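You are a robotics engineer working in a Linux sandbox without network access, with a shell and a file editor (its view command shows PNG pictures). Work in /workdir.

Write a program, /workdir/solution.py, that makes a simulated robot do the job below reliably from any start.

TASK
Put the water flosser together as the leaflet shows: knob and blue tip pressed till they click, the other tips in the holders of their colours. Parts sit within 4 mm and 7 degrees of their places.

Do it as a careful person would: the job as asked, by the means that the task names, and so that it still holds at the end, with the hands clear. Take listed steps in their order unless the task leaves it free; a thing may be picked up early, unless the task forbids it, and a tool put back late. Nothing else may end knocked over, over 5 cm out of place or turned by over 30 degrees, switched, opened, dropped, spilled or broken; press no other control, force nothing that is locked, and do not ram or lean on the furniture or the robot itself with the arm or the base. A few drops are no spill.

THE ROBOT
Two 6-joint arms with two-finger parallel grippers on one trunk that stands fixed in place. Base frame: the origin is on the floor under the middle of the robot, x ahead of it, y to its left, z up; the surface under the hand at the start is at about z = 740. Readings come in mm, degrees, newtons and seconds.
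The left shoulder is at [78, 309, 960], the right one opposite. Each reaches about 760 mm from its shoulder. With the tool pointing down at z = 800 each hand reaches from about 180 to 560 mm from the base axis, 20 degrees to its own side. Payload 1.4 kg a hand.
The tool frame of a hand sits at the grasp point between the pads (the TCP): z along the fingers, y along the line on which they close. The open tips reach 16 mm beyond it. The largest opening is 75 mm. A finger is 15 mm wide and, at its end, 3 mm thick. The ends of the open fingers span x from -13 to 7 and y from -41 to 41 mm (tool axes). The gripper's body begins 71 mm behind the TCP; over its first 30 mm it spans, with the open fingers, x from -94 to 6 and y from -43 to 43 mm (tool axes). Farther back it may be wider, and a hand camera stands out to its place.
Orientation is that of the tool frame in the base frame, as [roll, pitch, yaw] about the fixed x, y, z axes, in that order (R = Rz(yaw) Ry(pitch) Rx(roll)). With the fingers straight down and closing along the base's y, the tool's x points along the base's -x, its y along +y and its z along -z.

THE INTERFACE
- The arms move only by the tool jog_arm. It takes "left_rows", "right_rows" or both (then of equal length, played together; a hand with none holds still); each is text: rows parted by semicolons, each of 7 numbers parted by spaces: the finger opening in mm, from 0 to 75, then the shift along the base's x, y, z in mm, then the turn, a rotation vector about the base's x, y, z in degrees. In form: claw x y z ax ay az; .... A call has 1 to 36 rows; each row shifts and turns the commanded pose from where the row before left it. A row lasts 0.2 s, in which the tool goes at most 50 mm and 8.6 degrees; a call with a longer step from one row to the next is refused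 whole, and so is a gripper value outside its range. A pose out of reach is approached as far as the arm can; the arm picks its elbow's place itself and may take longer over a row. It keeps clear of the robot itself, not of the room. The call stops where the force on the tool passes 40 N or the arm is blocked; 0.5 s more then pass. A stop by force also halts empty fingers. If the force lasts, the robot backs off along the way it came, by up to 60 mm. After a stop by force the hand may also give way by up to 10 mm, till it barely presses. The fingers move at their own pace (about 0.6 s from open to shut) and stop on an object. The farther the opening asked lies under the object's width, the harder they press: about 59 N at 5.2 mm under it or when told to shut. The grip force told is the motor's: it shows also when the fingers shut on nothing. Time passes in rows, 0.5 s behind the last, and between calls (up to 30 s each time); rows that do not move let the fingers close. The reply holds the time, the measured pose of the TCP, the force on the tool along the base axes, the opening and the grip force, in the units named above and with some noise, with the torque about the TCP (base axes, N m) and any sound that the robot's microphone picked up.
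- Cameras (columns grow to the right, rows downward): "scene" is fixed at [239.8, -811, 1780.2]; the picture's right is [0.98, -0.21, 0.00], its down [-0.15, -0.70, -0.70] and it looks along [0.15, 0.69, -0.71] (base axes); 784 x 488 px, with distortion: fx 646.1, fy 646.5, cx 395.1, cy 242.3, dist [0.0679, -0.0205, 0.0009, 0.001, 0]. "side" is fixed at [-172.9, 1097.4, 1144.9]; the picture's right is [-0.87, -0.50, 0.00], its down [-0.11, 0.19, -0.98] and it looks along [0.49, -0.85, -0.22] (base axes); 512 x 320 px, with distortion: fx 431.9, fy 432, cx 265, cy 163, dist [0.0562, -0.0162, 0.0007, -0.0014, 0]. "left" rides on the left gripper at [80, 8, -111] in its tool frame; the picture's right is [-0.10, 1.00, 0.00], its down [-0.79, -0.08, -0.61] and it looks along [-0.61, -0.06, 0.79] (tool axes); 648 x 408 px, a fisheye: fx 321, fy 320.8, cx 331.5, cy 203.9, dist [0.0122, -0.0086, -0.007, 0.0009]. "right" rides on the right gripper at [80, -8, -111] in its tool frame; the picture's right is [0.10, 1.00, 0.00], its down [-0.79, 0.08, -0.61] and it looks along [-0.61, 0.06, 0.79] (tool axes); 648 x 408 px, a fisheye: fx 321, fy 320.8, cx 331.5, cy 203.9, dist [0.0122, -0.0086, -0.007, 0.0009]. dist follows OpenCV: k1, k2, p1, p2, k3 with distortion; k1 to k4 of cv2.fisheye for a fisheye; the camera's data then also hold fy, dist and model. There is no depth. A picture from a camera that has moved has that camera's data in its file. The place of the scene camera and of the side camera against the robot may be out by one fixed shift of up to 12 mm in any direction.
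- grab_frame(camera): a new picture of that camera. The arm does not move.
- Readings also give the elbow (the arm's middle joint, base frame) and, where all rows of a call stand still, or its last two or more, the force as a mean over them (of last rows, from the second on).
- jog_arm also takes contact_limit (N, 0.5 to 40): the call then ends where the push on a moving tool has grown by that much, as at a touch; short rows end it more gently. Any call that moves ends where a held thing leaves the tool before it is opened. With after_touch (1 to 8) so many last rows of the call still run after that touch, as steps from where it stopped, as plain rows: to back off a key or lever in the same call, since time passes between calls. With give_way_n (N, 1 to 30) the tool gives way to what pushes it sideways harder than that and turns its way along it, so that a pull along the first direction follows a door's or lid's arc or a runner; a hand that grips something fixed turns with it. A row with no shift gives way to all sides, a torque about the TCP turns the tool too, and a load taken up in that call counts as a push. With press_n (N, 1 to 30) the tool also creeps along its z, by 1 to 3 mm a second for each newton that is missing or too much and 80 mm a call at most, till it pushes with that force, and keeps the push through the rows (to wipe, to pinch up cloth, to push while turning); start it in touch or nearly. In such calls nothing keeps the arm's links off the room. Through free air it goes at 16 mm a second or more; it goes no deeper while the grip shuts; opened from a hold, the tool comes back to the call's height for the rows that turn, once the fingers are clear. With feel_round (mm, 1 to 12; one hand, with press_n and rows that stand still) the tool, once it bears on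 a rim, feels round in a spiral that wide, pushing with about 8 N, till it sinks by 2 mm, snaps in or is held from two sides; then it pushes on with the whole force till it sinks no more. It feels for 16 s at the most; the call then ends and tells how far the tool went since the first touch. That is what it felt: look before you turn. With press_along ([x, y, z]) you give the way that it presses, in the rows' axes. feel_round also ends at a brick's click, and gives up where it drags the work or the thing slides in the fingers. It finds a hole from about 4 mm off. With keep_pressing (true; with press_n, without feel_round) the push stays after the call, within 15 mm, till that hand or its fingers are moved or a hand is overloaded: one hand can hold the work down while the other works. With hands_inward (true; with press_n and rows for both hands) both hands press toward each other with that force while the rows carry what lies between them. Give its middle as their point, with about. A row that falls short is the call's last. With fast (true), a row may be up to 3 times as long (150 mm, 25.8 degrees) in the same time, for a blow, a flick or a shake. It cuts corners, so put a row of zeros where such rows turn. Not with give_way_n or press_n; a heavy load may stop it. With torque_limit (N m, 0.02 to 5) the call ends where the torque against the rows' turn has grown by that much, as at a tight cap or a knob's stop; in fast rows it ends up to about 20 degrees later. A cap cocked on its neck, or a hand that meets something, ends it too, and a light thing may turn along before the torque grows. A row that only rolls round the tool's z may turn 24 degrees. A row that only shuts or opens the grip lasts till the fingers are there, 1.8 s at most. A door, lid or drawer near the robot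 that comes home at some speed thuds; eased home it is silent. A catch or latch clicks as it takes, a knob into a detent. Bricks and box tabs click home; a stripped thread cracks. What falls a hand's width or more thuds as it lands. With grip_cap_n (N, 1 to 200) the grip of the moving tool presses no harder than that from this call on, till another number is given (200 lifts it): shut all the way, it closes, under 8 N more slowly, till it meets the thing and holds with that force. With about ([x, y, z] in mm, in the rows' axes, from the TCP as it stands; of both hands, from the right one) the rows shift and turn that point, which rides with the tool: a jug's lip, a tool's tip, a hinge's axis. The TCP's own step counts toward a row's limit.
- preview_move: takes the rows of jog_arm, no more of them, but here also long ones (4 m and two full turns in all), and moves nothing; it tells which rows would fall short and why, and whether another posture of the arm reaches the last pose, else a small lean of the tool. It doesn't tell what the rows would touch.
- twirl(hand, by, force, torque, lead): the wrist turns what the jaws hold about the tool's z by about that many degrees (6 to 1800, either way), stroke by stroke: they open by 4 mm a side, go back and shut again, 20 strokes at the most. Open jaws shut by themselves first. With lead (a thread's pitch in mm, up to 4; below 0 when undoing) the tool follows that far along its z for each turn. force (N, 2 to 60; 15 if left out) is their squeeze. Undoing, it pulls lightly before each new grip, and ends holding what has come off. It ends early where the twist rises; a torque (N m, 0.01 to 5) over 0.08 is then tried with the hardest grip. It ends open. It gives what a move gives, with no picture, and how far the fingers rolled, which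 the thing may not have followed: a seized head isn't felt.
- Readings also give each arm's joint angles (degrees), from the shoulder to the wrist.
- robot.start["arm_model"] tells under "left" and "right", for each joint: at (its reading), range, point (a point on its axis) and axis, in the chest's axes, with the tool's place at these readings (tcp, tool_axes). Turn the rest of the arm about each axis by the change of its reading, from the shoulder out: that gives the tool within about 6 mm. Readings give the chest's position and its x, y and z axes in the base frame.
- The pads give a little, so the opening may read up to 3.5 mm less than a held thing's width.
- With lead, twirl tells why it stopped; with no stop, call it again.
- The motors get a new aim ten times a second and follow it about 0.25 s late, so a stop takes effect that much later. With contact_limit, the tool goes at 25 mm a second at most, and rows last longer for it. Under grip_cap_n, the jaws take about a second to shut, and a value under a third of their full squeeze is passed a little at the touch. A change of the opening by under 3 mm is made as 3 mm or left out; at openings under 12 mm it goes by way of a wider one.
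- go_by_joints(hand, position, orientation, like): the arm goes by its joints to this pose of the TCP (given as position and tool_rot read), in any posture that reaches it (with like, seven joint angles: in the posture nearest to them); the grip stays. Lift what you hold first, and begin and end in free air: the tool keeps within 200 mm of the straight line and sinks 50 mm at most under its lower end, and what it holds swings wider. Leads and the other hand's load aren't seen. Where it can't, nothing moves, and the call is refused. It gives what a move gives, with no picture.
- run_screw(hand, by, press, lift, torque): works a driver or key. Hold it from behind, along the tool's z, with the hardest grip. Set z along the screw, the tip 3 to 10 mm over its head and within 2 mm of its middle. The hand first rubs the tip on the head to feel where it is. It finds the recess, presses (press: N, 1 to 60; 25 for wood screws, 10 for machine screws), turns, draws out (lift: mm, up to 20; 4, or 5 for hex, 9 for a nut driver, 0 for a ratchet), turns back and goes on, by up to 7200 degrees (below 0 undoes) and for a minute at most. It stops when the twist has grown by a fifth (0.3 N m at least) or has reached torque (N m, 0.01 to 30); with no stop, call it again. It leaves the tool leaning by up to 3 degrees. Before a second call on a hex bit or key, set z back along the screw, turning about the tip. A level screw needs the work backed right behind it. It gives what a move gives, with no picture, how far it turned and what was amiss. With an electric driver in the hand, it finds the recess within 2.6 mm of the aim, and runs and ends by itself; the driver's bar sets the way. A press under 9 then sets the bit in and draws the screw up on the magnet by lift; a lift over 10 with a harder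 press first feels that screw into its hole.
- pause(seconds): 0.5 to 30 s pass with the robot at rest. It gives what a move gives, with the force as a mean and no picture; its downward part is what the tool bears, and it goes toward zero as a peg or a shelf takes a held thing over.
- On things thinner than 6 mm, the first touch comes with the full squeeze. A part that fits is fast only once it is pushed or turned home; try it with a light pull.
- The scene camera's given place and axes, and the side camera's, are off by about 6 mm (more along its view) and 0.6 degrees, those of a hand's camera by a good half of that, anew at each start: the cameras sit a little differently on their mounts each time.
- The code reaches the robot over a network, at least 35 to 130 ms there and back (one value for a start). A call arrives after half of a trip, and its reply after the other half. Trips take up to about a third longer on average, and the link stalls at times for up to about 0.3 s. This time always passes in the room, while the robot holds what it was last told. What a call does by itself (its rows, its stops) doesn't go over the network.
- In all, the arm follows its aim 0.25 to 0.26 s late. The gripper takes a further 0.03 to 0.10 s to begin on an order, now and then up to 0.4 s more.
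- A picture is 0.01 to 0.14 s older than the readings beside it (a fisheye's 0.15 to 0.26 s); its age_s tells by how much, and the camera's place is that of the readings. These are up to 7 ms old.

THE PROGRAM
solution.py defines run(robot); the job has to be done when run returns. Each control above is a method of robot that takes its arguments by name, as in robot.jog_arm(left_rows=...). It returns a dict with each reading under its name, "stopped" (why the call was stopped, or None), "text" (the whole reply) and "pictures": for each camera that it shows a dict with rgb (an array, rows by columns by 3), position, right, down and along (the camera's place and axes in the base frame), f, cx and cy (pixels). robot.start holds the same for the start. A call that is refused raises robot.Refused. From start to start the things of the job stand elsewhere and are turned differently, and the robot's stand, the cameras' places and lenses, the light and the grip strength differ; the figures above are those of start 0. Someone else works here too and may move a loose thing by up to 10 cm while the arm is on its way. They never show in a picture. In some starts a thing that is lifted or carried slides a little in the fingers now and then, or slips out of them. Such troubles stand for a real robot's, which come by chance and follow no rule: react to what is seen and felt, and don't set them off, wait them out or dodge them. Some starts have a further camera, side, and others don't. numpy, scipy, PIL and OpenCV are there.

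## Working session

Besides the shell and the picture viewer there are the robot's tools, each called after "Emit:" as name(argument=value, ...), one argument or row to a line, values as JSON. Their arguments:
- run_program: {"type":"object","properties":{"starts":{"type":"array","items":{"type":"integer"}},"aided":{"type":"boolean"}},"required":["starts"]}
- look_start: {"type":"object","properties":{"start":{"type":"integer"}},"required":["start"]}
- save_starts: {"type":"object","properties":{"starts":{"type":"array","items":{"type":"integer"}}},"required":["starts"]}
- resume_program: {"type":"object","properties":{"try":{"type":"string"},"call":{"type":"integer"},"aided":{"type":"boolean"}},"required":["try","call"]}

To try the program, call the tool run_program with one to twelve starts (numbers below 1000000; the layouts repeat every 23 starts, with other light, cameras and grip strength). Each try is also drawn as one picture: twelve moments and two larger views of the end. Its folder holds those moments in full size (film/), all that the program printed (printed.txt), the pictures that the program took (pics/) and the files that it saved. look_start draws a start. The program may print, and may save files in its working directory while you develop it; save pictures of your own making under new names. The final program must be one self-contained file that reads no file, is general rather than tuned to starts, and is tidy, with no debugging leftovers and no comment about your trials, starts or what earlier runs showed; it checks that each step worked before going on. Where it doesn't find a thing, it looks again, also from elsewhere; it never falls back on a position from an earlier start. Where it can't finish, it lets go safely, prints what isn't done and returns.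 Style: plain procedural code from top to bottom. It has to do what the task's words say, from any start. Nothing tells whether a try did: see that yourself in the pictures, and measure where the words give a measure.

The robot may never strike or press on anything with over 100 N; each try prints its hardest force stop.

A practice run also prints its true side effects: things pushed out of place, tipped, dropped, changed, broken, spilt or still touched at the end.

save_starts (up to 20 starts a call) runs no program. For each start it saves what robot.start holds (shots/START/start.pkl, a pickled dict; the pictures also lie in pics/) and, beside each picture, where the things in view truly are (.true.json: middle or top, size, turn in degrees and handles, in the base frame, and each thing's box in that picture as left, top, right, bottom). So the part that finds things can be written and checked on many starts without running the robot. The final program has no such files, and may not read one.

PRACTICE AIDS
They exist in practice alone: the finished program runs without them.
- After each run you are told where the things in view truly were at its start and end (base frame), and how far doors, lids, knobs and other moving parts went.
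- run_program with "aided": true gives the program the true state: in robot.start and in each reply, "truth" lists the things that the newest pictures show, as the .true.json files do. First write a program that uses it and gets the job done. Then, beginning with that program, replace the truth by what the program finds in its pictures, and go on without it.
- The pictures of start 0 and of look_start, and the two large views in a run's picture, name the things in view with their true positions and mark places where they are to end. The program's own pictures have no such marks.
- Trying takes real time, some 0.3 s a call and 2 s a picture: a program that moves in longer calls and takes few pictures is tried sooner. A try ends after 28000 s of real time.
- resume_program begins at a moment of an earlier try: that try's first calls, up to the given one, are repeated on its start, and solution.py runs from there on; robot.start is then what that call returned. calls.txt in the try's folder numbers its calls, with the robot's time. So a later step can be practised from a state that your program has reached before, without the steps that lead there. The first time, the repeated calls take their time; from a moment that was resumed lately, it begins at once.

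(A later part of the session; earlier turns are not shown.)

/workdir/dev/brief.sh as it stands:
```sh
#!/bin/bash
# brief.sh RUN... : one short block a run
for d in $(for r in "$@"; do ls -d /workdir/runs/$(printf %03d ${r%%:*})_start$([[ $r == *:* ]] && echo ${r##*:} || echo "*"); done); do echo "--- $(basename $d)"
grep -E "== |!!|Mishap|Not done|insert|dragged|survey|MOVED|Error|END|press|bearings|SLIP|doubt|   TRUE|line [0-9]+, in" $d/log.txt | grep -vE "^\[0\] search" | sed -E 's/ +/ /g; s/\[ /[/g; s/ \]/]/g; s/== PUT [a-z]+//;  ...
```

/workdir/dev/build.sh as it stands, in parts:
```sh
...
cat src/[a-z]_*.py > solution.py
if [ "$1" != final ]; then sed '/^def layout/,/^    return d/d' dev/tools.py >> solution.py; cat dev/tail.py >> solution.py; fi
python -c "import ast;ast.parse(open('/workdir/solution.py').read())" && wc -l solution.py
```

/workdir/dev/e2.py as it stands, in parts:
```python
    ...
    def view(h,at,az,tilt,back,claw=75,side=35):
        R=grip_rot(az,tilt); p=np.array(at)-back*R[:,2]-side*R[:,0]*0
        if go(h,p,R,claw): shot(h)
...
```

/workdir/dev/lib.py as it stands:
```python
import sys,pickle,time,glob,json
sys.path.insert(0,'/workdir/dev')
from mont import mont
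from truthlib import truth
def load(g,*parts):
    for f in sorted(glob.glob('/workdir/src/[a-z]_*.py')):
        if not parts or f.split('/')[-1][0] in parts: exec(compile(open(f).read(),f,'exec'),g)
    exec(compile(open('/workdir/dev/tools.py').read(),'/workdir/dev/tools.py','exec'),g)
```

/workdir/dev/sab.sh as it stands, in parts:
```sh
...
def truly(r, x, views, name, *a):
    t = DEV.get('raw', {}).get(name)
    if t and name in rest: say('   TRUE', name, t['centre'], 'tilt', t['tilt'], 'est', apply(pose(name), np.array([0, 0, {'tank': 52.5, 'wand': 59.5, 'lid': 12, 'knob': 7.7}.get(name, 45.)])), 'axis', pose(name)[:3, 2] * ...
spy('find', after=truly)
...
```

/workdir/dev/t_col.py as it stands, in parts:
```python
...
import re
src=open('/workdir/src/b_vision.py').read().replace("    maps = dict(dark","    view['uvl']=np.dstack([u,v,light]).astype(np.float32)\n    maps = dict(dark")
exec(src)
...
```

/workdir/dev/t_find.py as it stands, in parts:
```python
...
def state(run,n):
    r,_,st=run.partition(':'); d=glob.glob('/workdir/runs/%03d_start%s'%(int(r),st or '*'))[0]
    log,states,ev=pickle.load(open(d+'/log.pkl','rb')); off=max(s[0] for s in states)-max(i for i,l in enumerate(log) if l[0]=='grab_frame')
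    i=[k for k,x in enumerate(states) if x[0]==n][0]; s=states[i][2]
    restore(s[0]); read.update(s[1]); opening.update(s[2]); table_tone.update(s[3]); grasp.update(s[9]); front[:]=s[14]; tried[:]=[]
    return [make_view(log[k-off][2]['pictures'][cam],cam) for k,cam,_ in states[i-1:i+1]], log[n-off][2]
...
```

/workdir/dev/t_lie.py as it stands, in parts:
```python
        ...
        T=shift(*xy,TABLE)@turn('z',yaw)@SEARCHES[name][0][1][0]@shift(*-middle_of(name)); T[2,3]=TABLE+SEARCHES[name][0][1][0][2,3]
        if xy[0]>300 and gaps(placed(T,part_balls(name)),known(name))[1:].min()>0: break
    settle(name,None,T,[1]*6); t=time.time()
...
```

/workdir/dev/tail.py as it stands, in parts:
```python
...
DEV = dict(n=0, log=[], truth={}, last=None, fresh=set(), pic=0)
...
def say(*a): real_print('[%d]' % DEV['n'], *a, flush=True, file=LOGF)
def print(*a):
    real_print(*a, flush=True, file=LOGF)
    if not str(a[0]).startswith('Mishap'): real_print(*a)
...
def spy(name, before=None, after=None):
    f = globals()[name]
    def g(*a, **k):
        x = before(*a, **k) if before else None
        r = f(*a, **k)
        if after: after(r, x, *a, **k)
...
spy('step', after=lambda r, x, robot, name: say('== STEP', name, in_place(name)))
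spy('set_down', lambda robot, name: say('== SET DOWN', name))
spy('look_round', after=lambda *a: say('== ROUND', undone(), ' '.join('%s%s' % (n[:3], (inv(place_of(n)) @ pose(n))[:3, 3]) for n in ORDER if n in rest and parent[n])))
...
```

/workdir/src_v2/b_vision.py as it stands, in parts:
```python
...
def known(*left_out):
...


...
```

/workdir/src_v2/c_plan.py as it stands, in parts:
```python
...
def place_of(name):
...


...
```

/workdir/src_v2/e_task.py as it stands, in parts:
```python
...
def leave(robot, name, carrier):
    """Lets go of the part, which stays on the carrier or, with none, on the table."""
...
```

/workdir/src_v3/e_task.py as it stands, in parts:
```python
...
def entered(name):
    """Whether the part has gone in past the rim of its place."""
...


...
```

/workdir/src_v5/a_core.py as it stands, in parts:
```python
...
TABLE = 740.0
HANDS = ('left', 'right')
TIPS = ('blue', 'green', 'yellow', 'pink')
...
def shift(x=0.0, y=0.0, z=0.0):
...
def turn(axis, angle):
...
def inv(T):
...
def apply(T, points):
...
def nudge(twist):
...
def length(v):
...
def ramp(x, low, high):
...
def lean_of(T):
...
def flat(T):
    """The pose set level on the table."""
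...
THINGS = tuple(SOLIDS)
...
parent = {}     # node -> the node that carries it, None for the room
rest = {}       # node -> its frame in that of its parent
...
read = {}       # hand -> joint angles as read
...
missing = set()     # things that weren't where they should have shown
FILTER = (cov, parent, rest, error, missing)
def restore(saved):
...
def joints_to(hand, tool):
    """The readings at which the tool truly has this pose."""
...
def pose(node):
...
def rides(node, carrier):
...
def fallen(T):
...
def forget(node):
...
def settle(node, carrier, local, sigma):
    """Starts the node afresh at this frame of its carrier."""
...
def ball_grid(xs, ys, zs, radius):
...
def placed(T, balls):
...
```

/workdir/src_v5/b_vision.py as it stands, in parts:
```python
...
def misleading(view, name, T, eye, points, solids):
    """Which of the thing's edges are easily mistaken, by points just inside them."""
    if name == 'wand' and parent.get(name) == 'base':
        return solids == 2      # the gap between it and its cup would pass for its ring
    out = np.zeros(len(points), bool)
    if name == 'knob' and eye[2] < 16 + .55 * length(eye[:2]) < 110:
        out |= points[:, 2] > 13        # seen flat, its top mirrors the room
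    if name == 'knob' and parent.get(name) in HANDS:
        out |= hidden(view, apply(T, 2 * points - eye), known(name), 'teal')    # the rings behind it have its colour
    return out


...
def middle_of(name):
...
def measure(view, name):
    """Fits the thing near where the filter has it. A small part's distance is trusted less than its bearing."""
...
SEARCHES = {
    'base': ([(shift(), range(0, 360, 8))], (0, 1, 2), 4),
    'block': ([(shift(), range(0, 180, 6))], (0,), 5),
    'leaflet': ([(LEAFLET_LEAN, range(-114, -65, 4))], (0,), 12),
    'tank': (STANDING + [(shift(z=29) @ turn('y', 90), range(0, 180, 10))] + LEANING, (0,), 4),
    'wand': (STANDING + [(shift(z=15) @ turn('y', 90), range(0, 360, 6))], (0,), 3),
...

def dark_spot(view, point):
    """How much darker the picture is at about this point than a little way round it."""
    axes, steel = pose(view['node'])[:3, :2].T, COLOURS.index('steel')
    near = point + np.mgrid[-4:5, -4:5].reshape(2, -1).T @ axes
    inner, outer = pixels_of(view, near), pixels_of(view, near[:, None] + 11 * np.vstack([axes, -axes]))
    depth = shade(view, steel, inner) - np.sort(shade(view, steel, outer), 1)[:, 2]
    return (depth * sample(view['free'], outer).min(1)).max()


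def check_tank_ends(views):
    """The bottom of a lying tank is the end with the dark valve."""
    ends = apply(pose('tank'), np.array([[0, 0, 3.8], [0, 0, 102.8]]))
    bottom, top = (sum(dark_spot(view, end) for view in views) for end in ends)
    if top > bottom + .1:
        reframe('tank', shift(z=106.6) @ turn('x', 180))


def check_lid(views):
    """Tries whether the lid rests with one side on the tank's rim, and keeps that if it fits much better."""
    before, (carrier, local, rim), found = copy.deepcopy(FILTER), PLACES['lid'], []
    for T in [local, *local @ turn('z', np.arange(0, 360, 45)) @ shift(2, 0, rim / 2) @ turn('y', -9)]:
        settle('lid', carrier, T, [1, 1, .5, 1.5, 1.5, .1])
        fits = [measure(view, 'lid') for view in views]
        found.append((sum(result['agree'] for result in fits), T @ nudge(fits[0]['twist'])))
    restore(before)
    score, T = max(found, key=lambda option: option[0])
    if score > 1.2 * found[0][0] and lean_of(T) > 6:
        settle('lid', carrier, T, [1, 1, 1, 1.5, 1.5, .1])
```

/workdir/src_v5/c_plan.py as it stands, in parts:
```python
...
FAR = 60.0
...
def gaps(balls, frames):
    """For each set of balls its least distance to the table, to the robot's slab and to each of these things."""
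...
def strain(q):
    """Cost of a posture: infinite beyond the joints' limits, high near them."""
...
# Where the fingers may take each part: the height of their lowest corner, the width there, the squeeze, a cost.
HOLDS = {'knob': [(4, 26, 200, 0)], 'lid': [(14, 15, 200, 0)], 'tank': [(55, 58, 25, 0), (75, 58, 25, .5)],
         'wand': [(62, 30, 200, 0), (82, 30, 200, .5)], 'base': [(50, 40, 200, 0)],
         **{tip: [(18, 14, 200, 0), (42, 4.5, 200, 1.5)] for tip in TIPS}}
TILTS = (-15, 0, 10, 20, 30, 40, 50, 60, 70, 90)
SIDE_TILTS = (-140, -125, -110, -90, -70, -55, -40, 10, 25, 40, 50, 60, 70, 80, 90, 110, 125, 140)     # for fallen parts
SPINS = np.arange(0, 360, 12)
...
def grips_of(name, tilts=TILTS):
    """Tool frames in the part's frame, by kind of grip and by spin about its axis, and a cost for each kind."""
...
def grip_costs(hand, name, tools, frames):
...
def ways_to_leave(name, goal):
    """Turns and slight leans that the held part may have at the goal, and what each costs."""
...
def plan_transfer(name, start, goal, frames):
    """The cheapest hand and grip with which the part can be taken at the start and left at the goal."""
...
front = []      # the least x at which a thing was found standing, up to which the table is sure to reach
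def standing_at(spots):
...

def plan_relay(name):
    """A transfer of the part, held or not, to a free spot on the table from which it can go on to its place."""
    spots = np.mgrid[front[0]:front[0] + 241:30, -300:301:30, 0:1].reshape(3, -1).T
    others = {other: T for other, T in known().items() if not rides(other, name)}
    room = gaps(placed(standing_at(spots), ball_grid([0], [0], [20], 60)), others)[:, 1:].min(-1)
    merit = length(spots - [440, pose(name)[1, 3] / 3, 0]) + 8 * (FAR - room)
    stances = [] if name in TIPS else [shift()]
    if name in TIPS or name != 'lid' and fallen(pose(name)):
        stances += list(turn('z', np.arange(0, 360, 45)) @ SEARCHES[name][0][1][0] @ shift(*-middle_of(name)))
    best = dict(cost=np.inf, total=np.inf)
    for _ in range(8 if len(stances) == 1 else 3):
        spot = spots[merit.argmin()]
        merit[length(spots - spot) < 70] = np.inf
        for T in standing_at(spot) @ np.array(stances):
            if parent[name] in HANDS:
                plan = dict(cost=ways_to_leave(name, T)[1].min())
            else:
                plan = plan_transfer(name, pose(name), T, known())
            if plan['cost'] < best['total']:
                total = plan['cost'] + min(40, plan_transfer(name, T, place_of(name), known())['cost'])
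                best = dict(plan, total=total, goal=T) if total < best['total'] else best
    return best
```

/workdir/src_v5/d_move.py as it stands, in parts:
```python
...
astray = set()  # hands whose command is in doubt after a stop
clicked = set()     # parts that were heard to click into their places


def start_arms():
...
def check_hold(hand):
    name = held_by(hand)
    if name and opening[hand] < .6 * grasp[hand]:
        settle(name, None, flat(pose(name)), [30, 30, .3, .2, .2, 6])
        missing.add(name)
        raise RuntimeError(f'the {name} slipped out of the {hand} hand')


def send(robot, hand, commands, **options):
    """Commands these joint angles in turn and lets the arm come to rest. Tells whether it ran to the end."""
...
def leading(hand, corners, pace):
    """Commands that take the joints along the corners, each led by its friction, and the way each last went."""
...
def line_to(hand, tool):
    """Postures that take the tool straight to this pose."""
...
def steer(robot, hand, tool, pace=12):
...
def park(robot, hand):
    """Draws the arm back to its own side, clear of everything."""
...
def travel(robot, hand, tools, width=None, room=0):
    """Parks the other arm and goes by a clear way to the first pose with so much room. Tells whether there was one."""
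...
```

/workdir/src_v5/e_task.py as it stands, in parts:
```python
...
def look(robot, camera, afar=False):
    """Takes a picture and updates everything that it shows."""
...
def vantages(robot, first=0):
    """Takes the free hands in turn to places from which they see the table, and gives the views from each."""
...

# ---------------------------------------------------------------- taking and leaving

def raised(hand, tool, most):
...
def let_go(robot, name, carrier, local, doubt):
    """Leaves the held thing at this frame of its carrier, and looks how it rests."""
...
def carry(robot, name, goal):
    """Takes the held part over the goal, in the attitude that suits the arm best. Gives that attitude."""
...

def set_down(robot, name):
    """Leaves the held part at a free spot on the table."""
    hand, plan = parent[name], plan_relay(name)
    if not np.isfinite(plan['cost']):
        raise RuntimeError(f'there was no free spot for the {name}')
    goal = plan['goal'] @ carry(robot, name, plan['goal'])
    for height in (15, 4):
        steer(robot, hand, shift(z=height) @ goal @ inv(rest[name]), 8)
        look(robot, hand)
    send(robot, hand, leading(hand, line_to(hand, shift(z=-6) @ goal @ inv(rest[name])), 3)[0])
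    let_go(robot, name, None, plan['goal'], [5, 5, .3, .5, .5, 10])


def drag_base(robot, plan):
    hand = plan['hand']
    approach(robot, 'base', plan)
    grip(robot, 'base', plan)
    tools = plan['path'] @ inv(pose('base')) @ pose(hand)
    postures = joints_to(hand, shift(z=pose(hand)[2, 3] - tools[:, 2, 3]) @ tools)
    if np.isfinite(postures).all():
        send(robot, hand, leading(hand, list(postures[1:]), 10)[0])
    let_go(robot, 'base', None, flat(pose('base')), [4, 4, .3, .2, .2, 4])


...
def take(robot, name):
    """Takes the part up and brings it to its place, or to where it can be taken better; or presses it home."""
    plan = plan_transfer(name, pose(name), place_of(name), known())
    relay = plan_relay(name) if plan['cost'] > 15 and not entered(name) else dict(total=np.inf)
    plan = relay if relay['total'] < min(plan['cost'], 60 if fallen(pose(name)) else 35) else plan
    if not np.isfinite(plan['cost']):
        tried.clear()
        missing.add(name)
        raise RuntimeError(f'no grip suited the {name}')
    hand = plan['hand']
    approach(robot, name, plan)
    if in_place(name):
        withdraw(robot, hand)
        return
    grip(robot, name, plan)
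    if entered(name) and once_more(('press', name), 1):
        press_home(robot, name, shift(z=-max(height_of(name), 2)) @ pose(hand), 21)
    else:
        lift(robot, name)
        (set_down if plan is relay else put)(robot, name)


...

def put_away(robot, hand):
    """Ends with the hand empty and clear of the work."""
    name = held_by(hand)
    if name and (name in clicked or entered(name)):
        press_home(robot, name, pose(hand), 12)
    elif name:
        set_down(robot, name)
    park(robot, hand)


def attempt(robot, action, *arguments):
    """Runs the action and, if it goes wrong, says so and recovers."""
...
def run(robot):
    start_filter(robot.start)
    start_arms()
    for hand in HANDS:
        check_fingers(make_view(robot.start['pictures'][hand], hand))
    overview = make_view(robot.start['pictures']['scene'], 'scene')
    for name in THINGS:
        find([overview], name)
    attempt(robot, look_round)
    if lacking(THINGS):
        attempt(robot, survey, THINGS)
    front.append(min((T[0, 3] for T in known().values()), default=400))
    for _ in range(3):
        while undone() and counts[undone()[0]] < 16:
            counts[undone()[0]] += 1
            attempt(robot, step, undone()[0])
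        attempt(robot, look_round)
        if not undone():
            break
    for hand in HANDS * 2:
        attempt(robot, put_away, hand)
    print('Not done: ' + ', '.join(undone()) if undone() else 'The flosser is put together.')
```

```bash
cd /workdir; python - <<'E'
s=open('src/b_vision.py').read()
s=s.replace("if name == 'knob' and eye[2] < 16 + .55 * length(eye[:2]) < 110:","if name == 'knob' and 0 < eye[2] < 16 + .55 * length(eye[:2]) < 110:")
s=s.replace('''def dark_spot(view, point):
    """How much darker the picture is at about this point than a little way round it."""''','''def dark_spot(view, point, ring):
    """How much darker the picture is at about this point than on a ring round it."""''')
s=s.replace("near[:, None] + 11 * np.vstack","near[:, None] + ring * np.vstack")
s=s.replace("sum(dark_spot(view, end) for view in views)","sum(dark_spot(view, end, 11) for view in views)")
s=s.replace('''def check_lid(views):''','''def knob_evidence(view, T):
    """How well the view bears out a knob near T, by its outline and by the dark hole in its bottom."""
    before = copy.deepcopy(FILTER)
    settle('knob', None, T, [5, 5, 1, .3, .3, 4])
    result = measure(view, 'knob')
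    restore(before)
    T = T @ nudge(result['twist'])
    eye = apply(inv(T), pose(view['node'])[:3, 3])
    hole = ramp(dark_spot(view, T[:3, 3], 6), .4, 1.4) - .5
    return result['share'] * (1 + ramp(-eye[2] / length(eye), .1, .4) * hole)


def check_lid(views):''')
open('src/b_vision.py','w').write(s)

s=open('src/d_move.py').read()
s=s.replace('''clicked = set()     # parts that were heard to click into their places
''','''clicked = set()     # parts that were heard to click into their places
dropped = set()     # parts that have slipped out or been set down, and may have tumbled
''')
s=s.replace('''        missing.add(name)
        raise RuntimeError(f'the {name} slipped''','''        missing.add(name)
        dropped.add(name)
        raise RuntimeError(f'the {name} slipped''')
open('src/d_move.py','w').write(s)

s=open('src/c_plan.py').read()
old=s[s.index("def plan_relay(name):"):]
new='''def free_spots(name, count):
    """Frames on the table, well apart, that have room round them and are easy to reach."""
    spots = np.mgrid[front[0]:front[0] + 241:30, -300:301:30, 0:1].reshape(3, -1).T
    others = {other: T for other, T in known().items() if not rides(other, name)}
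    room = gaps(placed(standing_at(spots), ball_grid([0], [0], [20], 60)), others)[:, 1:].min(-1)
    merit, out = length(spots - [440, pose(name)[1, 3] / 3, 0]) + 8 * (FAR - room), []
    for _ in range(count):
        spot = spots[merit.argmin()]
        merit[length(spots - spot) < 70] = np.inf
        out.append(standing_at(spot))
    return out


def plan_relay(name):
    """A transfer of the part, held or not, to a free spot on the table from which it can go on to its place."""
    stances = [] if name in TIPS else [shift()]
    if name in TIPS or name != 'lid' and fallen(pose(name)):
        stances += list(turn('z', np.arange(0, 360, 45)) @ SEARCHES[name][0][1][0] @ shift(*-middle_of(name)))
    best = dict(cost=np.inf, total=np.inf)
    for spot, stance in itertools.product(free_spots(name, 8 if len(stances) == 1 else 3), stances):
        T = spot @ stance
        if parent[name] in HANDS:
            plan = dict(cost=ways_to_leave(name, T)[1].min())
        else:
            plan = plan_transfer(name, pose(name), T, known())
        if plan['cost'] < best['total']:
            total = plan['cost'] + min(40, plan_transfer(name, T, place_of(name), known())['cost'])
            best = dict(plan, total=total, goal=T) if total < best['total'] else best
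    return best
'''
s=s.replace(old,new)
open('src/c_plan.py','w').write(s)

s=open('src/e_task.py').read()
s=s.replace('''# ---------------------------------------------------------------- taking and leaving
''','''def study_knob(robot):
    """Tells from views all round how the knob has come to rest: upright, upside down or on its side."""
    stances = np.array([shift(), shift(z=15.6) @ turn('x', 180),
                        *turn('z', np.arange(0, 360, 15)) @ shift(-7.8, 0, 13.1) @ turn('y', 90)])
    scores = np.zeros(len(stances))
    for views in itertools.islice(vantages(robot), 8):
        x, y, z = apply(pose('knob'), middle_of('knob'))
        frames = shift(x, y, TABLE + 44 * (z > TABLE + 35)) @ stances
        scores += [knob_evidence(views[0], T) for T in frames]
    if scores.max() > .5:
        settle('knob', None, frames[scores.argmax()], [4, 4, .5, .3, .3, 8])


# ---------------------------------------------------------------- taking and leaving
''')
old=s[s.index("def set_down(robot, name):"):s.index("def drag_base(")]
new='''def lay_aside(robot, name):
    """Lets the held part go, turned as it is, from as low over a free spot as the hand gets."""
    hand = parent[name]
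    here = shift(*-pose(name)[:3, 3]) @ pose(hand)
    tools = np.array([shift(z=height) @ spot @ turn('z', angle) @ here for height in range(4, 125, 5)
                      for spot in free_spots(name, 6) for angle in (0, -45, 45)])
    if not travel(robot, hand, tools[np.isfinite(strain(joints_to(hand, tools)))], None, 2):
        raise RuntimeError(f'there was no free spot for the {name}')
    let_go(robot, name, None, flat(pose(name)), [10, 10, .3, .5, .5, 10])


def set_down(robot, name):
    """Leaves the held part at a free spot on the table."""
    hand, plan = parent[name], plan_relay(name)
    dropped.add(name)
    if not np.isfinite(plan['cost']):
        lay_aside(robot, name)
        return
    goal = plan['goal'] @ carry(robot, name, plan['goal'])
    for height in (15, 4):
        steer(robot, hand, shift(z=height) @ goal @ inv(rest[name]), 8)
        look(robot, hand)
    send(robot, hand, leading(hand, line_to(hand, shift(z=-6) @ goal @ inv(rest[name])), 3)[0])
    let_go(robot, name, None, plan['goal'], [5, 5, .3, .5, .5, 10])


'''
s=s.replace(old,new)
s=s.replace('''    plan = plan_transfer(name, pose(name), place_of(name), known())
    relay =''','''    if name == 'knob' and name in dropped and not entered(name):
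        study_knob(robot)
    plan = plan_transfer(name, pose(name), place_of(name), known())
    relay =''')
s=s.replace('''def put_away(robot, hand):
    """Ends with the hand empty and clear of the work."""''','''def put_away(robot, hand, leave):
    """Ends with the hand empty and clear of the work."""''')
s=s.replace('''    elif name:
        set_down(robot, name)
    park(robot, hand)''','''    elif name:
        leave(robot, name)
    park(robot, hand)''')
s=s.replace('''    for hand in HANDS * 2:
        attempt(robot, put_away, hand)''','''    for leave, hand in itertools.product((set_down, lay_aside), HANDS):
        attempt(robot, put_away, hand, leave)''')
open('src/e_task.py','w').write(s)
E
cd dev; sed -i "s/        if xy\[0\]>300 and/        if len(sys.argv)>4: T=shift(*xy,TABLE+15.6)@turn('x',180)\n        if xy[0]>300 and/" t_lie.py; python t_lie.py knob 2 10 up
```

```text
knob 140 [378. -76.]  141 gap 34 take  2.7    --         --      inf BAD 14s
knob 133 [372. -49.]   69 gap 60 take  2.6    --         --      inf DRAG 11s
knob 132 [ 566. -100.]  143 gap 36 take  2.6    --         --      inf BAD 11s
knob 134 [430.  61.]   43 gap 25 take  2.9    --         --      inf BAD 12s
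knob 135 [556. -30.]   27 gap 43 take  2.7    --         --      inf BAD 14s
knob 139 [534. 223.]  173 gap 58 take  2.6    --         --      inf BAD 10s
knob 135 [542. -87.]  -40 gap  8 take  inf    --         --      inf FAR 14s
knob 132 [496.  14.] -127 gap 10 take  2.7    --         --      inf BAD 13s
knob 134 [562. 254.] -159 gap 44 take  3.4    --         --      inf BAD 13s
knob 137 [ 471. -152.] -157 gap 60 take  2.6    --         --      inf DRAG 13s
```

```bash
cd /workdir; python - <<'E'
s=open('src/c_plan.py').read()
old=s[s.index("HOLDS = {"):s.index("SPINS =")]
new='''HOLDS = {'knob': [(4, 26, 200, 0), (1, 26, 200, 2)], 'lid': [(14, 15, 200, 0)], 'base': [(50, 40, 200, 0)],
         'tank': [(55, 58, 25, 0), (75, 58, 25, .5)], 'wand': [(62, 30, 200, 0), (82, 30, 200, .5)],
         **{tip: [(18, 14, 200, 0), (42, 4.5, 200, 1.5)] for tip in TIPS}}
TILTS = (-15, 0, 10, 20, 30, 40, 50, 60, 70, 90)
FALLEN_TILTS = (-150, -140, -125, -110, -90, -70, -55, -40, 10, 25, 40, 50, 60, 70, 80, 90, 110, 125, 140, 150)
'''
s=s.replace(old,new).replace('SIDE_TILTS','FALLEN_TILTS')
open('src/c_plan.py','w').write(s)
E
cd dev; sed -i 's/SIDE_TILTS/FALLEN_TILTS/' t_lie.py; python t_lie.py knob 2 10 up
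```

```text
knob 140 [378. -76.]  141 gap 34 take  1.3    --         --      inf BAD 18s
knob 133 [372. -49.]   69 gap 60 take  1.3    --         --      inf DRAG 15s
knob 132 [ 566. -100.]  143 gap 36 take  1.3    --         --      inf BAD 14s
knob 134 [430.  61.]   43 gap 25 take  1.5    --         --      inf BAD 16s
knob 135 [556. -30.]   27 gap 43 take  1.3    --         --      inf BAD 17s
knob 139 [534. 223.]  173 gap 58 take  1.3    --         --      inf BAD 11s
knob 135 [542. -87.]  -40 gap  8 take  inf    --         --      inf FAR 13s
knob 132 [496.  14.] -127 gap 10 take  1.7    --         --      inf BAD 14s
knob 134 [562. 254.] -159 gap 44 take  2.1    --         --      inf BAD 13s
knob 137 [ 471. -152.] -157 gap 60 take  1.3    --         --      inf DRAG 15s
```

```bash
cd /workdir/dev; cat > t_tmp2.py <<'E'
from t_find import *
state("25:140",8); name='knob'; front[:]=[330]
for n in THINGS:
    if n!='knob': forget(n)
grips,lik=grips_of(name,FALLEN_TILTS)
T=shift(420,-150,TABLE+15.6)@turn('x',180)
print([(h[0],t) for h in HOLDS[name] for t in FALLEN_TILTS][:20])
np.set_printoptions(precision=1,linewidth=250)
print('up',grip_costs('right',name,T@grips,{name:T}).min(1).reshape(2,-1))
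S=turn('z', np.arange(0, 360, 45)) @ SEARCHES[name][0][1][0] @ shift(*-middle_of(name))
print(S[0])
print('lie',np.min([grip_costs('right',name,shift(420,-150,TABLE)@s@grips,{}).min(1) for s in S],0).reshape(2,-1))
E
python t_tmp2.py
```

```text
[(4, -150), (4, -140), (4, -125), (4, -110), (4, -90), (4, -70), (4, -55), (4, -40), (4, 10), (4, 25), (4, 40), (4, 50), (4, 60), (4, 70), (4, 80), (4, 90), (4, 110), (4, 125), (4, 140), (4, 150)]
up [[2.  2.6 inf inf inf inf inf inf inf inf inf inf inf inf inf inf inf inf inf 3.3]
 [1.3 1.7 inf inf inf inf inf inf inf inf inf inf inf inf inf inf inf inf inf 2.5]]
[[ 0.   0.   1.  -7.8]
 [ 0.   1.   0.   0. ]
 [-1.   0.   0.  13. ]
 [ 0.   0.   0.   1. ]]
lie [[inf inf 2.9 1.5 0.8 0.7 0.9 1.4 inf inf inf inf 2.5 1.5 1.1 0.8 0.7 0.9 1.4 inf]
 [inf inf 2.9 1.5 0.8 0.7 0.9 1.3 inf inf inf inf 2.5 1.5 1.1 0.8 0.7 0.9 1.4 inf]]
```

```bash
cd /workdir; python - <<'E'
s=open('src/c_plan.py').read()
s=s.replace("HOLDS = {'knob': [(4, 26, 200, 0), (1, 26, 200, 2)],","HOLDS = {'knob': [(4, 26, 200, 0)],")
old="""        stances += list(turn('z', np.arange(0, 360, 45)) @ SEARCHES[name][0][1][0] @ shift(*-middle_of(name)))
"""
new="""        lying = SEARCHES[name][0][1][0]
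        if lean_of(pose(name)) > 135:       # the hand can't turn it a full quarter; it tips over the rest of the way
            lying = shift(z=1.6) @ lying @ turn('y', 15)
        stances += list(turn('z', np.arange(0, 360, 45)) @ lying @ shift(*-middle_of(name)))
"""
assert old in s
s=s.replace(old,new)
open('src/c_plan.py','w').write(s)
E
cd dev; python t_lie.py knob 2 8 up
```

```text
knob 140 [373.  71.] -126 gap 60 take  2.0    --      L 4/140: 9.9 49.9 OK 4s
knob 133 [357.  17.]   48 gap 39 take  2.0    --      R 4/140:10.1 50.1 OK 4s
knob 132 [392.  60.]  138 gap 41 take  2.0    --      L 4/150: 9.7 49.7 OK 4s
knob 134 [652.   4.]   -1 gap 45 take  inf    --         --      inf FAR 12s
knob 135 [546.  -9.] -102 gap 22 take  3.3    --      R 4/140:11.0 51.0 OK 3s
knob 139 [ 433. -144.]   -4 gap 20 take  2.0    --      R 4/140:10.0 50.0 OK 4s
knob 135 [472.  99.]   90 gap 13 take  2.4    --         --      inf BAD 15s
knob 132 [628.  30.] -165 gap 10 take  inf    --         --      inf FAR 10s
```

```bash
cd /workdir; python - <<'E'
s=open('src/c_plan.py').read()
old=s[s.index("def plan_relay(name):"):]
new='''def plan_relay(name):
    """A transfer of the part, held or not, to a free spot on the table from which it can go on to its place.

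    A part that is upside down can't be turned a full quarter; it is left to tip over the rest of the way."""
    middle, short = shift(*middle_of(name)), 15 * (lean_of(pose(name)) > 135)
    stances = [] if name in TIPS else [shift()]
    if name in TIPS or name != 'lid' and fallen(pose(name)):
        stances += list(turn('z', np.arange(0, 360, 45)) @ SEARCHES[name][0][1][0] @ inv(middle))
    best = dict(cost=np.inf, total=np.inf)
    for spot, stance in itertools.product(free_spots(name, 8 if len(stances) == 1 else 3), stances):
        goal = shift(z=short / 10) @ spot @ stance @ middle @ turn('y', short) @ inv(middle)
        if parent[name] in HANDS:
            plan = dict(cost=ways_to_leave(name, goal)[1].min())
        else:
            plan = plan_transfer(name, pose(name), goal, known())
        if plan['cost'] < best['total']:
            total = plan['cost'] + min(40, plan_transfer(name, spot @ stance, place_of(name), known())['cost'])
            best = dict(plan, total=total, goal=goal) if total < best['total'] else best
    return best
'''
s=s.replace(old,new)
open('src/c_plan.py','w').write(s)
s=open('dev/tail.py').read()
s=s.replace("spy('set_down',","spy('study_knob', after=lambda *a: say('== STUDY', apply(pose('knob'), middle_of('knob')), 'axis', pose('knob')[:3, 2] * 57.3, [DEV.get('raw', {}).get('knob', {}).get(k) for k in ('centre', 'tilt', 'yaw')]))\nspy('lay_aside', lambda robot, name: say('== LAY ASIDE', name))\nspy('set_down',")
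open('dev/tail.py','w').write(s)
s=open('dev/sab.sh').read()
s=s.replace("if t and name in rest: say","if t and name in rest and name in dropped: say")
open('dev/sab.sh','w').write(s)
E
cd dev; python t_lie.py knob 2 5 up; cd ..; dev/sab.sh "knob" "knob" 20; python -m pyflakes solution.py | head
```

```text
knob 140 [371. -34.]  -28 gap 10 take  2.0    --      R 4/140:10.0 17.5 OK 4s
knob 133 [465. -11.]  -39 gap 12 take  3.0    --      R 4/140:11.6 21.8 OK 4s
knob 132 [410. -83.] -107 gap 60 take  2.0    --      R 4/140:10.6 20.1 OK 4s
knob 134 [549. 283.]  119 gap 60 take  2.8    --         --      inf BAD 12s
knob 135 [410.  38.]    8 gap  3 take  inf    --         --      inf FAR 13s
python3.13: No module named pyflakes
```

Emit:
run_program(
  starts=[3,4,8,9,10,11],
  aided=true,
)

```text
start 3: the program ran to its end; ended at 686 s after 316 calls; force stops 0; side effects: none; picture: runs/030_start3/film.png
truly, at the start (base frame, mm): flosser base middle [480.0, 22.0, 774.0], turned 111.0 degrees; flosser tank middle [689.0, -224.0, 792.0], turned 134.0 degrees; flosser tank lid middle [402.0, -201.0, 752.0], turned 77.0 degrees; flosser wand middle [545.0, 167.0, 799.0], turned 82.0 degrees; pink flosser tip middle [412.0, 192.0, 792.0], turned -113.0 degrees; yellow flosser tip middle [465.0, 316.0, 792.0], turned -113.0 degrees; green flosser tip middle [430.0, 233.0, 792.0], turned -113.0 degrees; pressure knob middle [633.0, 0.0, 748.0], turned 80.0 degrees; blue flosser tip middle [448.0, 275.0, 792.0], turned -113.0 degrees; tip block middle [440.0, 253.0, 750.0], turned -113.0 degrees
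truly, at the end (base frame, mm): 
Not done: knob

start 4: the program ran to its end; ended at 624 s after 355 calls; force stops 0; side effects: none; picture: runs/030_start4/film.png
truly, at the start (base frame, mm): flosser base middle [626.0, 20.0, 774.0], turned 93.0 degrees; flosser tank middle [374.0, -171.0, 792.0], turned -120.0 degrees; flosser tank lid middle [625.0, -365.0, 752.0], turned 60.0 degrees; flosser wand middle [442.0, 50.0, 799.0], turned 15.0 degrees; pink flosser tip middle [402.0, 120.0, 792.0], turned -113.0 degrees; yellow flosser tip middle [454.0, 244.0, 792.0], turned -113.0 degrees; green flosser tip middle [419.0, 161.0, 792.0], turned -113.0 degrees; pressure knob middle [484.0, -197.0, 748.0], turned -121.0 degrees; blue flosser tip middle [436.0, 203.0, 792.0], turned -113.0 degrees; tip block middle [429.0, 181.0, 750.0], turned -113.0 degrees
truly, at the end (base frame, mm): flosser base middle [514.0, -51.0, 774.0], turned -133.0 degrees; flosser tank middle [374.0, -171.0, 792.0], turned -120.0 degrees; flosser tank lid middle [625.0, -365.0, 752.0], turned 60.0 degrees; flosser wand middle [442.0, 50.0, 799.0], turned 15.0 degrees; pink flosser tip middle [402.0, 120.0, 792.0], turned -113.0 degrees; yellow flosser tip middle [454.0, 244.0, 792.0], turned -113.0 degrees; green flosser tip middle [419.0, 161.0, 792.0], turned -113.0 degrees; pressure knob middle [449.0, -65.0, 792.0], turned 157.0 degrees; blue flosser tip middle [436.0, 203.0, 792.0], turned -113.0 degrees; tip block middle [429.0, 181.0, 750.0], turned -113.0 degrees
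The flosser is put together.

start 8: the program ran to its end; ended at 904 s after 492 calls; force stops 0; side effects: none; picture: runs/030_start8/film.png
truly, at the start (base frame, mm): flosser base middle [520.0, 23.0, 774.0], turned -139.0 degrees; flosser tank middle [337.0, -91.0, 792.0], turned -14.0 degrees; flosser tank lid middle [427.0, -238.0, 752.0], turned 56.0 degrees; flosser wand middle [438.0, 171.0, 799.0], turned -158.0 degrees; pink flosser tip middle [379.0, 246.0, 792.0], turned -65.0 degrees; yellow flosser tip middle [323.0, 368.0, 792.0], turned -65.0 degrees; green flosser tip middle [361.0, 287.0, 792.0], turned -65.0 degrees; pressure knob middle [305.0, 71.0, 748.0], turned 139.0 degrees; blue flosser tip middle [342.0, 328.0, 792.0], turned -65.0 degrees; tip block middle [353.0, 308.0, 750.0], turned -65.0 degrees
truly, at the end (base frame, mm): flosser base middle [511.0, -33.0, 774.0], turned -53.0 degrees; flosser tank middle [337.0, -91.0, 792.0], turned -14.0 degrees; flosser tank lid middle [427.0, -238.0, 752.0], turned 56.0 degrees; flosser wand middle [438.0, 171.0, 799.0], turned -158.0 degrees; pink flosser tip middle [379.0, 246.0, 792.0], turned -65.0 degrees; yellow flosser tip middle [323.0, 368.0, 792.0], turned -65.0 degrees; green flosser tip middle [361.0, 287.0, 792.0], turned -65.0 degrees; pressure knob middle [514.0, -100.0, 792.0], turned 59.0 degrees; blue flosser tip middle [342.0, 328.0, 792.0], turned -65.0 degrees; tip block middle [353.0, 308.0, 750.0], turned -65.0 degrees
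The flosser is put together.

start 9: the program ran to its end; ended at 978 s after 559 calls; force stops 0; side effects: none; picture: runs/030_start9/film.png
truly, at the start (base frame, mm): flosser base middle [336.0, -26.0, 774.0], turned 109.0 degrees; flosser tank middle [539.0, -33.0, 792.0], turned 180.0 degrees; flosser tank lid middle [438.0, -276.0, 752.0], turned -77.0 degrees; flosser wand middle [342.0, 200.0, 799.0], turned 27.0 degrees; pink flosser tip middle [493.0, 99.0, 792.0], turned -112.0 degrees; yellow flosser tip middle [543.0, 224.0, 792.0], turned -112.0 degrees; green flosser tip middle [510.0, 141.0, 792.0], turned -112.0 degrees; pressure knob middle [288.0, -281.0, 748.0], turned -86.0 degrees; blue flosser tip middle [526.0, 182.0, 792.0], turned -112.0 degrees; tip block middle [520.0, 161.0, 750.0], turned -112.0 degrees
truly, at the end (base frame, mm): flosser base middle [331.0, -18.0, 774.0], turned -132.0 degrees; flosser tank middle [539.0, -33.0, 792.0], turned 180.0 degrees; flosser tank lid middle [438.0, -276.0, 752.0], turned -77.0 degrees; flosser wand middle [342.0, 200.0, 799.0], turned 27.0 degrees; pink flosser tip middle [493.0, 99.0, 792.0], turned -112.0 degrees; yellow flosser tip middle [543.0, 224.0, 792.0], turned -112.0 degrees; green flosser tip middle [510.0, 141.0, 792.0], turned -112.0 degrees; pressure knob middle [266.0, -33.0, 792.0], turned -134.0 degrees; blue flosser tip middle [526.0, 182.0, 792.0], turned -112.0 degrees; tip block middle [520.0, 161.0, 750.0], turned -112.0 degrees
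The flosser is put together.

start 10: the program ran to its end; ended at 458 s after 225 calls; force stops 0; side effects: none; picture: runs/030_start10/film.png
truly, at the start (base frame, mm): flosser base middle [634.0, -6.0, 774.0], turned -72.0 degrees; flosser tank middle [468.0, -267.0, 792.0], turned -159.0 degrees; flosser tank lid middle [639.0, -193.0, 752.0], turned -63.0 degrees; flosser wand middle [486.0, 399.0, 799.0], turned 129.0 degrees; pink flosser tip middle [471.0, 135.0, 792.0], turned -99.0 degrees; yellow flosser tip middle [492.0, 269.0, 792.0], turned -99.0 degrees; green flosser tip middle [478.0, 180.0, 792.0], turned -99.0 degrees; pressure knob middle [472.0, -120.0, 748.0], turned -58.0 degrees; blue flosser tip middle [485.0, 224.0, 792.0], turned -99.0 degrees; tip block middle [483.0, 202.0, 750.0], turned -99.0 degrees
truly, at the end (base frame, mm): flosser base middle [620.0, 128.0, 774.0], turned -97.0 degrees; flosser tank middle [468.0, -267.0, 792.0], turned -159.0 degrees; flosser tank lid middle [639.0, -193.0, 752.0], turned -63.0 degrees; flosser wand middle [486.0, 399.0, 799.0], turned 129.0 degrees; pink flosser tip middle [471.0, 135.0, 792.0], turned -99.0 degrees; yellow flosser tip middle [492.0, 269.0, 792.0], turned -99.0 degrees; green flosser tip middle [478.0, 180.0, 792.0], turned -99.0 degrees; pressure knob middle [575.0, 79.0, 792.0], turned -134.0 degrees; blue flosser tip middle [485.0, 224.0, 792.0], turned -99.0 degrees; tip block middle [483.0, 202.0, 750.0], turned -99.0 degrees
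The flosser is put together.

start 11: the program ran to its end; ended at 668 s after 323 calls; force stops 0; side effects: none; picture: runs/030_start11/film.png
truly, at the start (base frame, mm): flosser base middle [630.0, 131.0, 774.0], turned -85.0 degrees; flosser tank middle [479.0, 106.0, 792.0], turned 163.0 degrees; flosser tank lid middle [527.0, -53.0, 752.0], turned 0.0 degrees; flosser wand middle [696.0, 309.0, 799.0], turned -32.0 degrees; pink flosser tip middle [423.0, 242.0, 792.0], turned -88.0 degrees; yellow flosser tip middle [417.0, 377.0, 792.0], turned -88.0 degrees; green flosser tip middle [421.0, 287.0, 792.0], turned -88.0 degrees; pressure knob middle [511.0, 33.0, 748.0], turned 8.0 degrees; blue flosser tip middle [419.0, 332.0, 792.0], turned -88.0 degrees; tip block middle [422.0, 309.0, 750.0], turned -88.0 degrees
truly, at the end (base frame, mm): flosser base middle [579.0, 249.0, 774.0], turned -89.0 degrees; flosser tank middle [479.0, 106.0, 792.0], turned 163.0 degrees; flosser tank lid middle [527.0, -53.0, 752.0], turned 0.0 degrees; flosser wand middle [696.0, 309.0, 799.0], turned -32.0 degrees; pink flosser tip middle [423.0, 242.0, 792.0], turned -88.0 degrees; yellow flosser tip middle [417.0, 377.0, 792.0], turned -88.0 degrees; green flosser tip middle [421.0, 287.0, 792.0], turned -88.0 degrees; pressure knob middle [686.0, 36.0, 753.0], turned 72.0 degrees; blue flosser tip middle [419.0, 332.0, 792.0], turned -88.0 degrees; tip block middle [422.0, 309.0, 750.0], turned -88.0 degrees
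Not done: knob
```

```bash
cd /workdir; sed -i 's/|   TRUE|/|/' dev/brief.sh; for s in 3 4 8 9 10 11; do W=100000 dev/brief.sh 30:$s | sed -E 's/ survey[^;]*;/ survey;/g; s/(\[[0-9]+\] doubt arm [a-z]+ )+/doubt /g; s/(ins pr1 )+/ins* /g; s/(dragged \[[^]]*\])[^;]*;/\1;/g; s/\.[0-9]+//g' | cut -c1-1500; done
```

```text
--- 030_start3
[8] ROUND['knob'] [8] base R50/20: 1 [27] dragged [460. -0 -8]; [27] knob R 4/40: 6 [41] == DROP knob [575 -14 855] 20 Mishap: the knob slipped out of the right hand [47] search knob True (([752. , 200, 739]), 0) MOVED 278 [47] survey; doubt [78] == STUDY [752 199 753] axis [-55 14 0.] [[564, -21, 862], 20, 80] Mishap: no grip suited the knob doubt [81] survey; doubt [113] == STUDY [752 200 747] axis [0. 0. 57] [[564, -21, 862], 20, 80] Mishap: no grip suited the knob [117] survey; doubt [148] == STUDY [752 199 747] axis [0. 0. 57] [[564, -21, 862], 20, 80] Mishap: no grip suited the knob [151] survey; doubt [183] == STUDY [753 199 747] axis [0. 0. 57] [[564, -21, 862], 20, 80] Mishap: no grip suited the knob [187] survey; doubt [218] == STUDY [753 198 747] axis [0. 0. 57] [[564, -21, 862], 20, 80] Mishap: no grip suited the knob [221] survey; doubt [253] == STUDY [753 199 747] axis [0. 0. 57] [[564, -21, 862], 20, 80] Mishap: no grip suited the knob [257] survey; doubt [288] == STUDY [753 199 747] axis [0. 0. 57] [[564, -21, 862], 20, 80] Mishap: no grip suited the knob doubt [291] survey; doubt [299] ROUND['knob'] doubt [307] ROUND['knob'] doubt [315] ROUND['knob'] Not done: knob [316] END real 648 s 

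--- 030_start4
[8] ROUND['knob'] [8] base R50/50: 4 [26] dragged [580. -60 170]; [26] knob R 4/20: 5 [47] == DROP knob [504 -146 795] 19 Mishap: the knob slipped out of the right hand [53] survey; [84] == STUDY [485 -196 753] axis [-28 -49 0.] [[474, -203, 748], 0, -37] [84] knob R 4/90:10 [102] == SET DOWN knob no; [115] base R50/40: 1 [133] dragged [524 -43 -132]; [165] == STUDY [385 -30 753] axis [-28 -49 0.] [[377, -39, 748], 0, -145] [165] knob R 4/40:12 Mishap: there was no clear way for the knob Mishap: there was no clear way for the knob Mishap: there was no clear way for the knob [214] == SET DOWN knob [227] search knob True (([452, -302, 740]), 1) MOVED 15 no; [259] == STUDY [452 -302. 747] axis [0. 0. 57] [[445, -310, 748], 0, 154] [259] knob R 4/20: 4 Mishap: the knob was not where it had been [270] search knob True (([395, -304, 740.]), 0) MOVED 56 [270] survey; [302] == STUDY [395 -305. 747] axis [0. 0. 57] [[389, -314, 748], 0, 153] [302] knob R 4/20: 4 ins <snap> pr5 OK; [354] ROUND[] [355] END real 596 s 

--- 030_start8
[8] ROUND['knob'] [8] knob L 4/20: 4 Mishap: the knob was not where it had been [20] search knob True (([351, -5. , 739]), 0) MOVED 88 [20] survey; [20] knob L 4/30: 4 [37] == DROP knob [383 1 832] 20 <thud> Mishap: the knob slipped out of the left hand [43] survey; [75] == STUDY [440 55 747] axis [0. -0. -57] [[435, 58, 748], 180, -121] [75] knob L 4/140:11 [89] == SET DOWN knob no; [134] == STUDY [550 276 753] axis [-14 -55 0.] [[541, 278, 753], 84, 0] [134] knob L 4/60: 8 Mishap: the left hand was sent out of reach [169] == STUDY [548 279. 753] axis [-57 0. 0.] [[541, 278, 753], 84, 0] [169] knob L 4/90:11 [173] search knob True (([549. , 271, 752]), 102) MOVED 9 Mishap: the knob was not where it had been [204] == STUDY [548 279 753]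 axis [14 -55 0.] [[541, 278, 753], 84, 0] [204] knob L 4/70:11 [235] == SET DOWN knob [236] !! jog_arm stopped in row 28 (left hand): the held thing left the tool ['heard: thud'] Mishap: the knob slipped out of the left hand [237] bearings [0 -0 -0. 0. -0 -0] [240] search knob True (([423, -45, 739]), 2) MOVED 185 [240] survey; [240] base L50/30: 2 [258] dragged [555 37 -73]; [289] == STUDY [424 -45 747] axis [0. -0. -57] [[421, -47, 748], 180, 131] [289] knob R 4/140:12 [302] == SET DOWN knob no; [348] == STUDY [349 58 753] axis [-40 40 0.] [[344, 56, 753], 84, 58] [348] knob R 4/60:11 [379] !! jog_arm None ['right hand out of reach, approached as far as the arm can: row 2 (row 2: joint 4 at its end (1 is at the shoulder); short by 5 mm and 2

--- 030_start9
[8] ROUND['knob'] [8] knob R 4/10: 4 Mishap: the knob was not where it had been [20] search knob True (([266, -378. , 739]), 4) MOVED 92 [20] survey; [20] knob R 4/20: 5 [35] == DROP knob [274 -358 798] 18 Mishap: the knob slipped out of the right hand [42] survey; doubt [74] == STUDY [331 -344 753] axis [49 -28 0.] [[273, -361, 805], 20, -85] [74] knob R 4/60: 9 ins* [121] SLIP knob right [6 10. -1] agree 12 42 ins* ins pr10 no; doubt [241] == STUDY [354 37 791] axis [0. -0. -57] [[349, 29, 797], 150, 8] [241] knob L 4/140:13 Mishap: the fingers missed the knob doubt [324] == STUDY [376 28 791] axis [0. -0. -57] [[371, 31, 792], 180, 17] [324] knob L 4/140:10 [340] == SET DOWN knob no; doubt [384] == STUDY [441. 303 753] axis [-14 -55 0.] [[432, 306, 753], 90, -178] [384] knob L 4/40:16 Mishap: the left hand was sent out of reach [388] base L50/20: 1 [408] dragged [336. -19 -132]; doubt [439] == STUDY [441 304 753] axis [-14 -55 0.] [[432, 306, 753], 90, -178] [439] knob L 4/80: 8 [464] == SET DOWN knob no; doubt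 [492] search green True (([556, 216, 746]), 1) MOVED 89 [504] search green True (([517, 136, 746]), 1) MOVED 89 [508] == STUDY [293 300 753] axis [40 40 0.] [[285, 300, 753], 90, -45] [508] knob L 4/60: 7 ins <snap> pr7 OK; [558] ROUND[] [559] END real 943 s 

--- 030_start10
[8] ROUND['knob'] [8] knob R 4/30: 6 [25] == DROP knob [492 -88 814] 19 Mishap: the knob slipped out of the right hand [31] survey; [31] base L50/40: 3 [48] dragged [615 105 -89]; [48] base L50/40: 2 Mishap: the base was not where it had been [61] search base True [61] survey; [61] base L50/50: 3 [78] dragged [605 149 -96]; doubt [109] == STUDY [549 -34 747] axis [0. -0. -57] [[562, -57, 748], 180, 163] [109] knob R 4/140:10 [122] == SET DOWN knob no; doubt [167] == STUDY [460 -21 753] axis [40 -40 0.] [[472, -43, 753], 84, -148] [167] knob R 4/60:12 ins <snap> pr5 OK; [224] ROUND[] [225] END real 489 s 

--- 030_start11
[8] ROUND['knob'] [8] base L50/30: 1 [30] dragged [581 254. -88]; [30] knob L 4/10: 4 [47] == DROP knob [520 54 836.] 19 <thud> Mishap: the knob slipped out of the left hand [54] search knob True (([688, 40, 743.]), 5) MOVED 168 [54] survey; [85] == STUDY [688 42 753] axis [-49 28 0.] [[686, 36, 753], 90, 72] Mishap: no grip suited the knob [88] survey; [120] == STUDY [688 42 753] axis [-55 14 0.] [[686, 36, 753], 90, 72] Mishap: no grip suited the knob [124] survey; doubt [155] == STUDY [688 43. 753] axis [-49 28 0.] [[686, 36, 753], 90, 72] Mishap: no grip suited the knob [158] survey; [190] == STUDY [688 43 753] axis [-55 14 0.] [[686, 36, 753], 90, 72] Mishap: no grip suited the knob [194] survey; [225] == STUDY [688 42 753] axis [-55 14 0.] [[686, 36, 753], 90, 72] Mishap: no grip suited the knob [228] survey; [260] == STUDY [687 42 753] axis [-49 28 0.] [[686, 36, 753], 90, 72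] Mishap: no grip suited the knob [264] survey; doubt [295] == STUDY [688 42 753] axis [-40 40 0.] [[686, 36, 753], 90, 72] Mishap: no grip suited the knob doubt [298] survey; [306] ROUND['knob'] [314] ROUND['knob'] doubt [322] ROUND['knob'] Not done: knob [323] END real 598 s 
```

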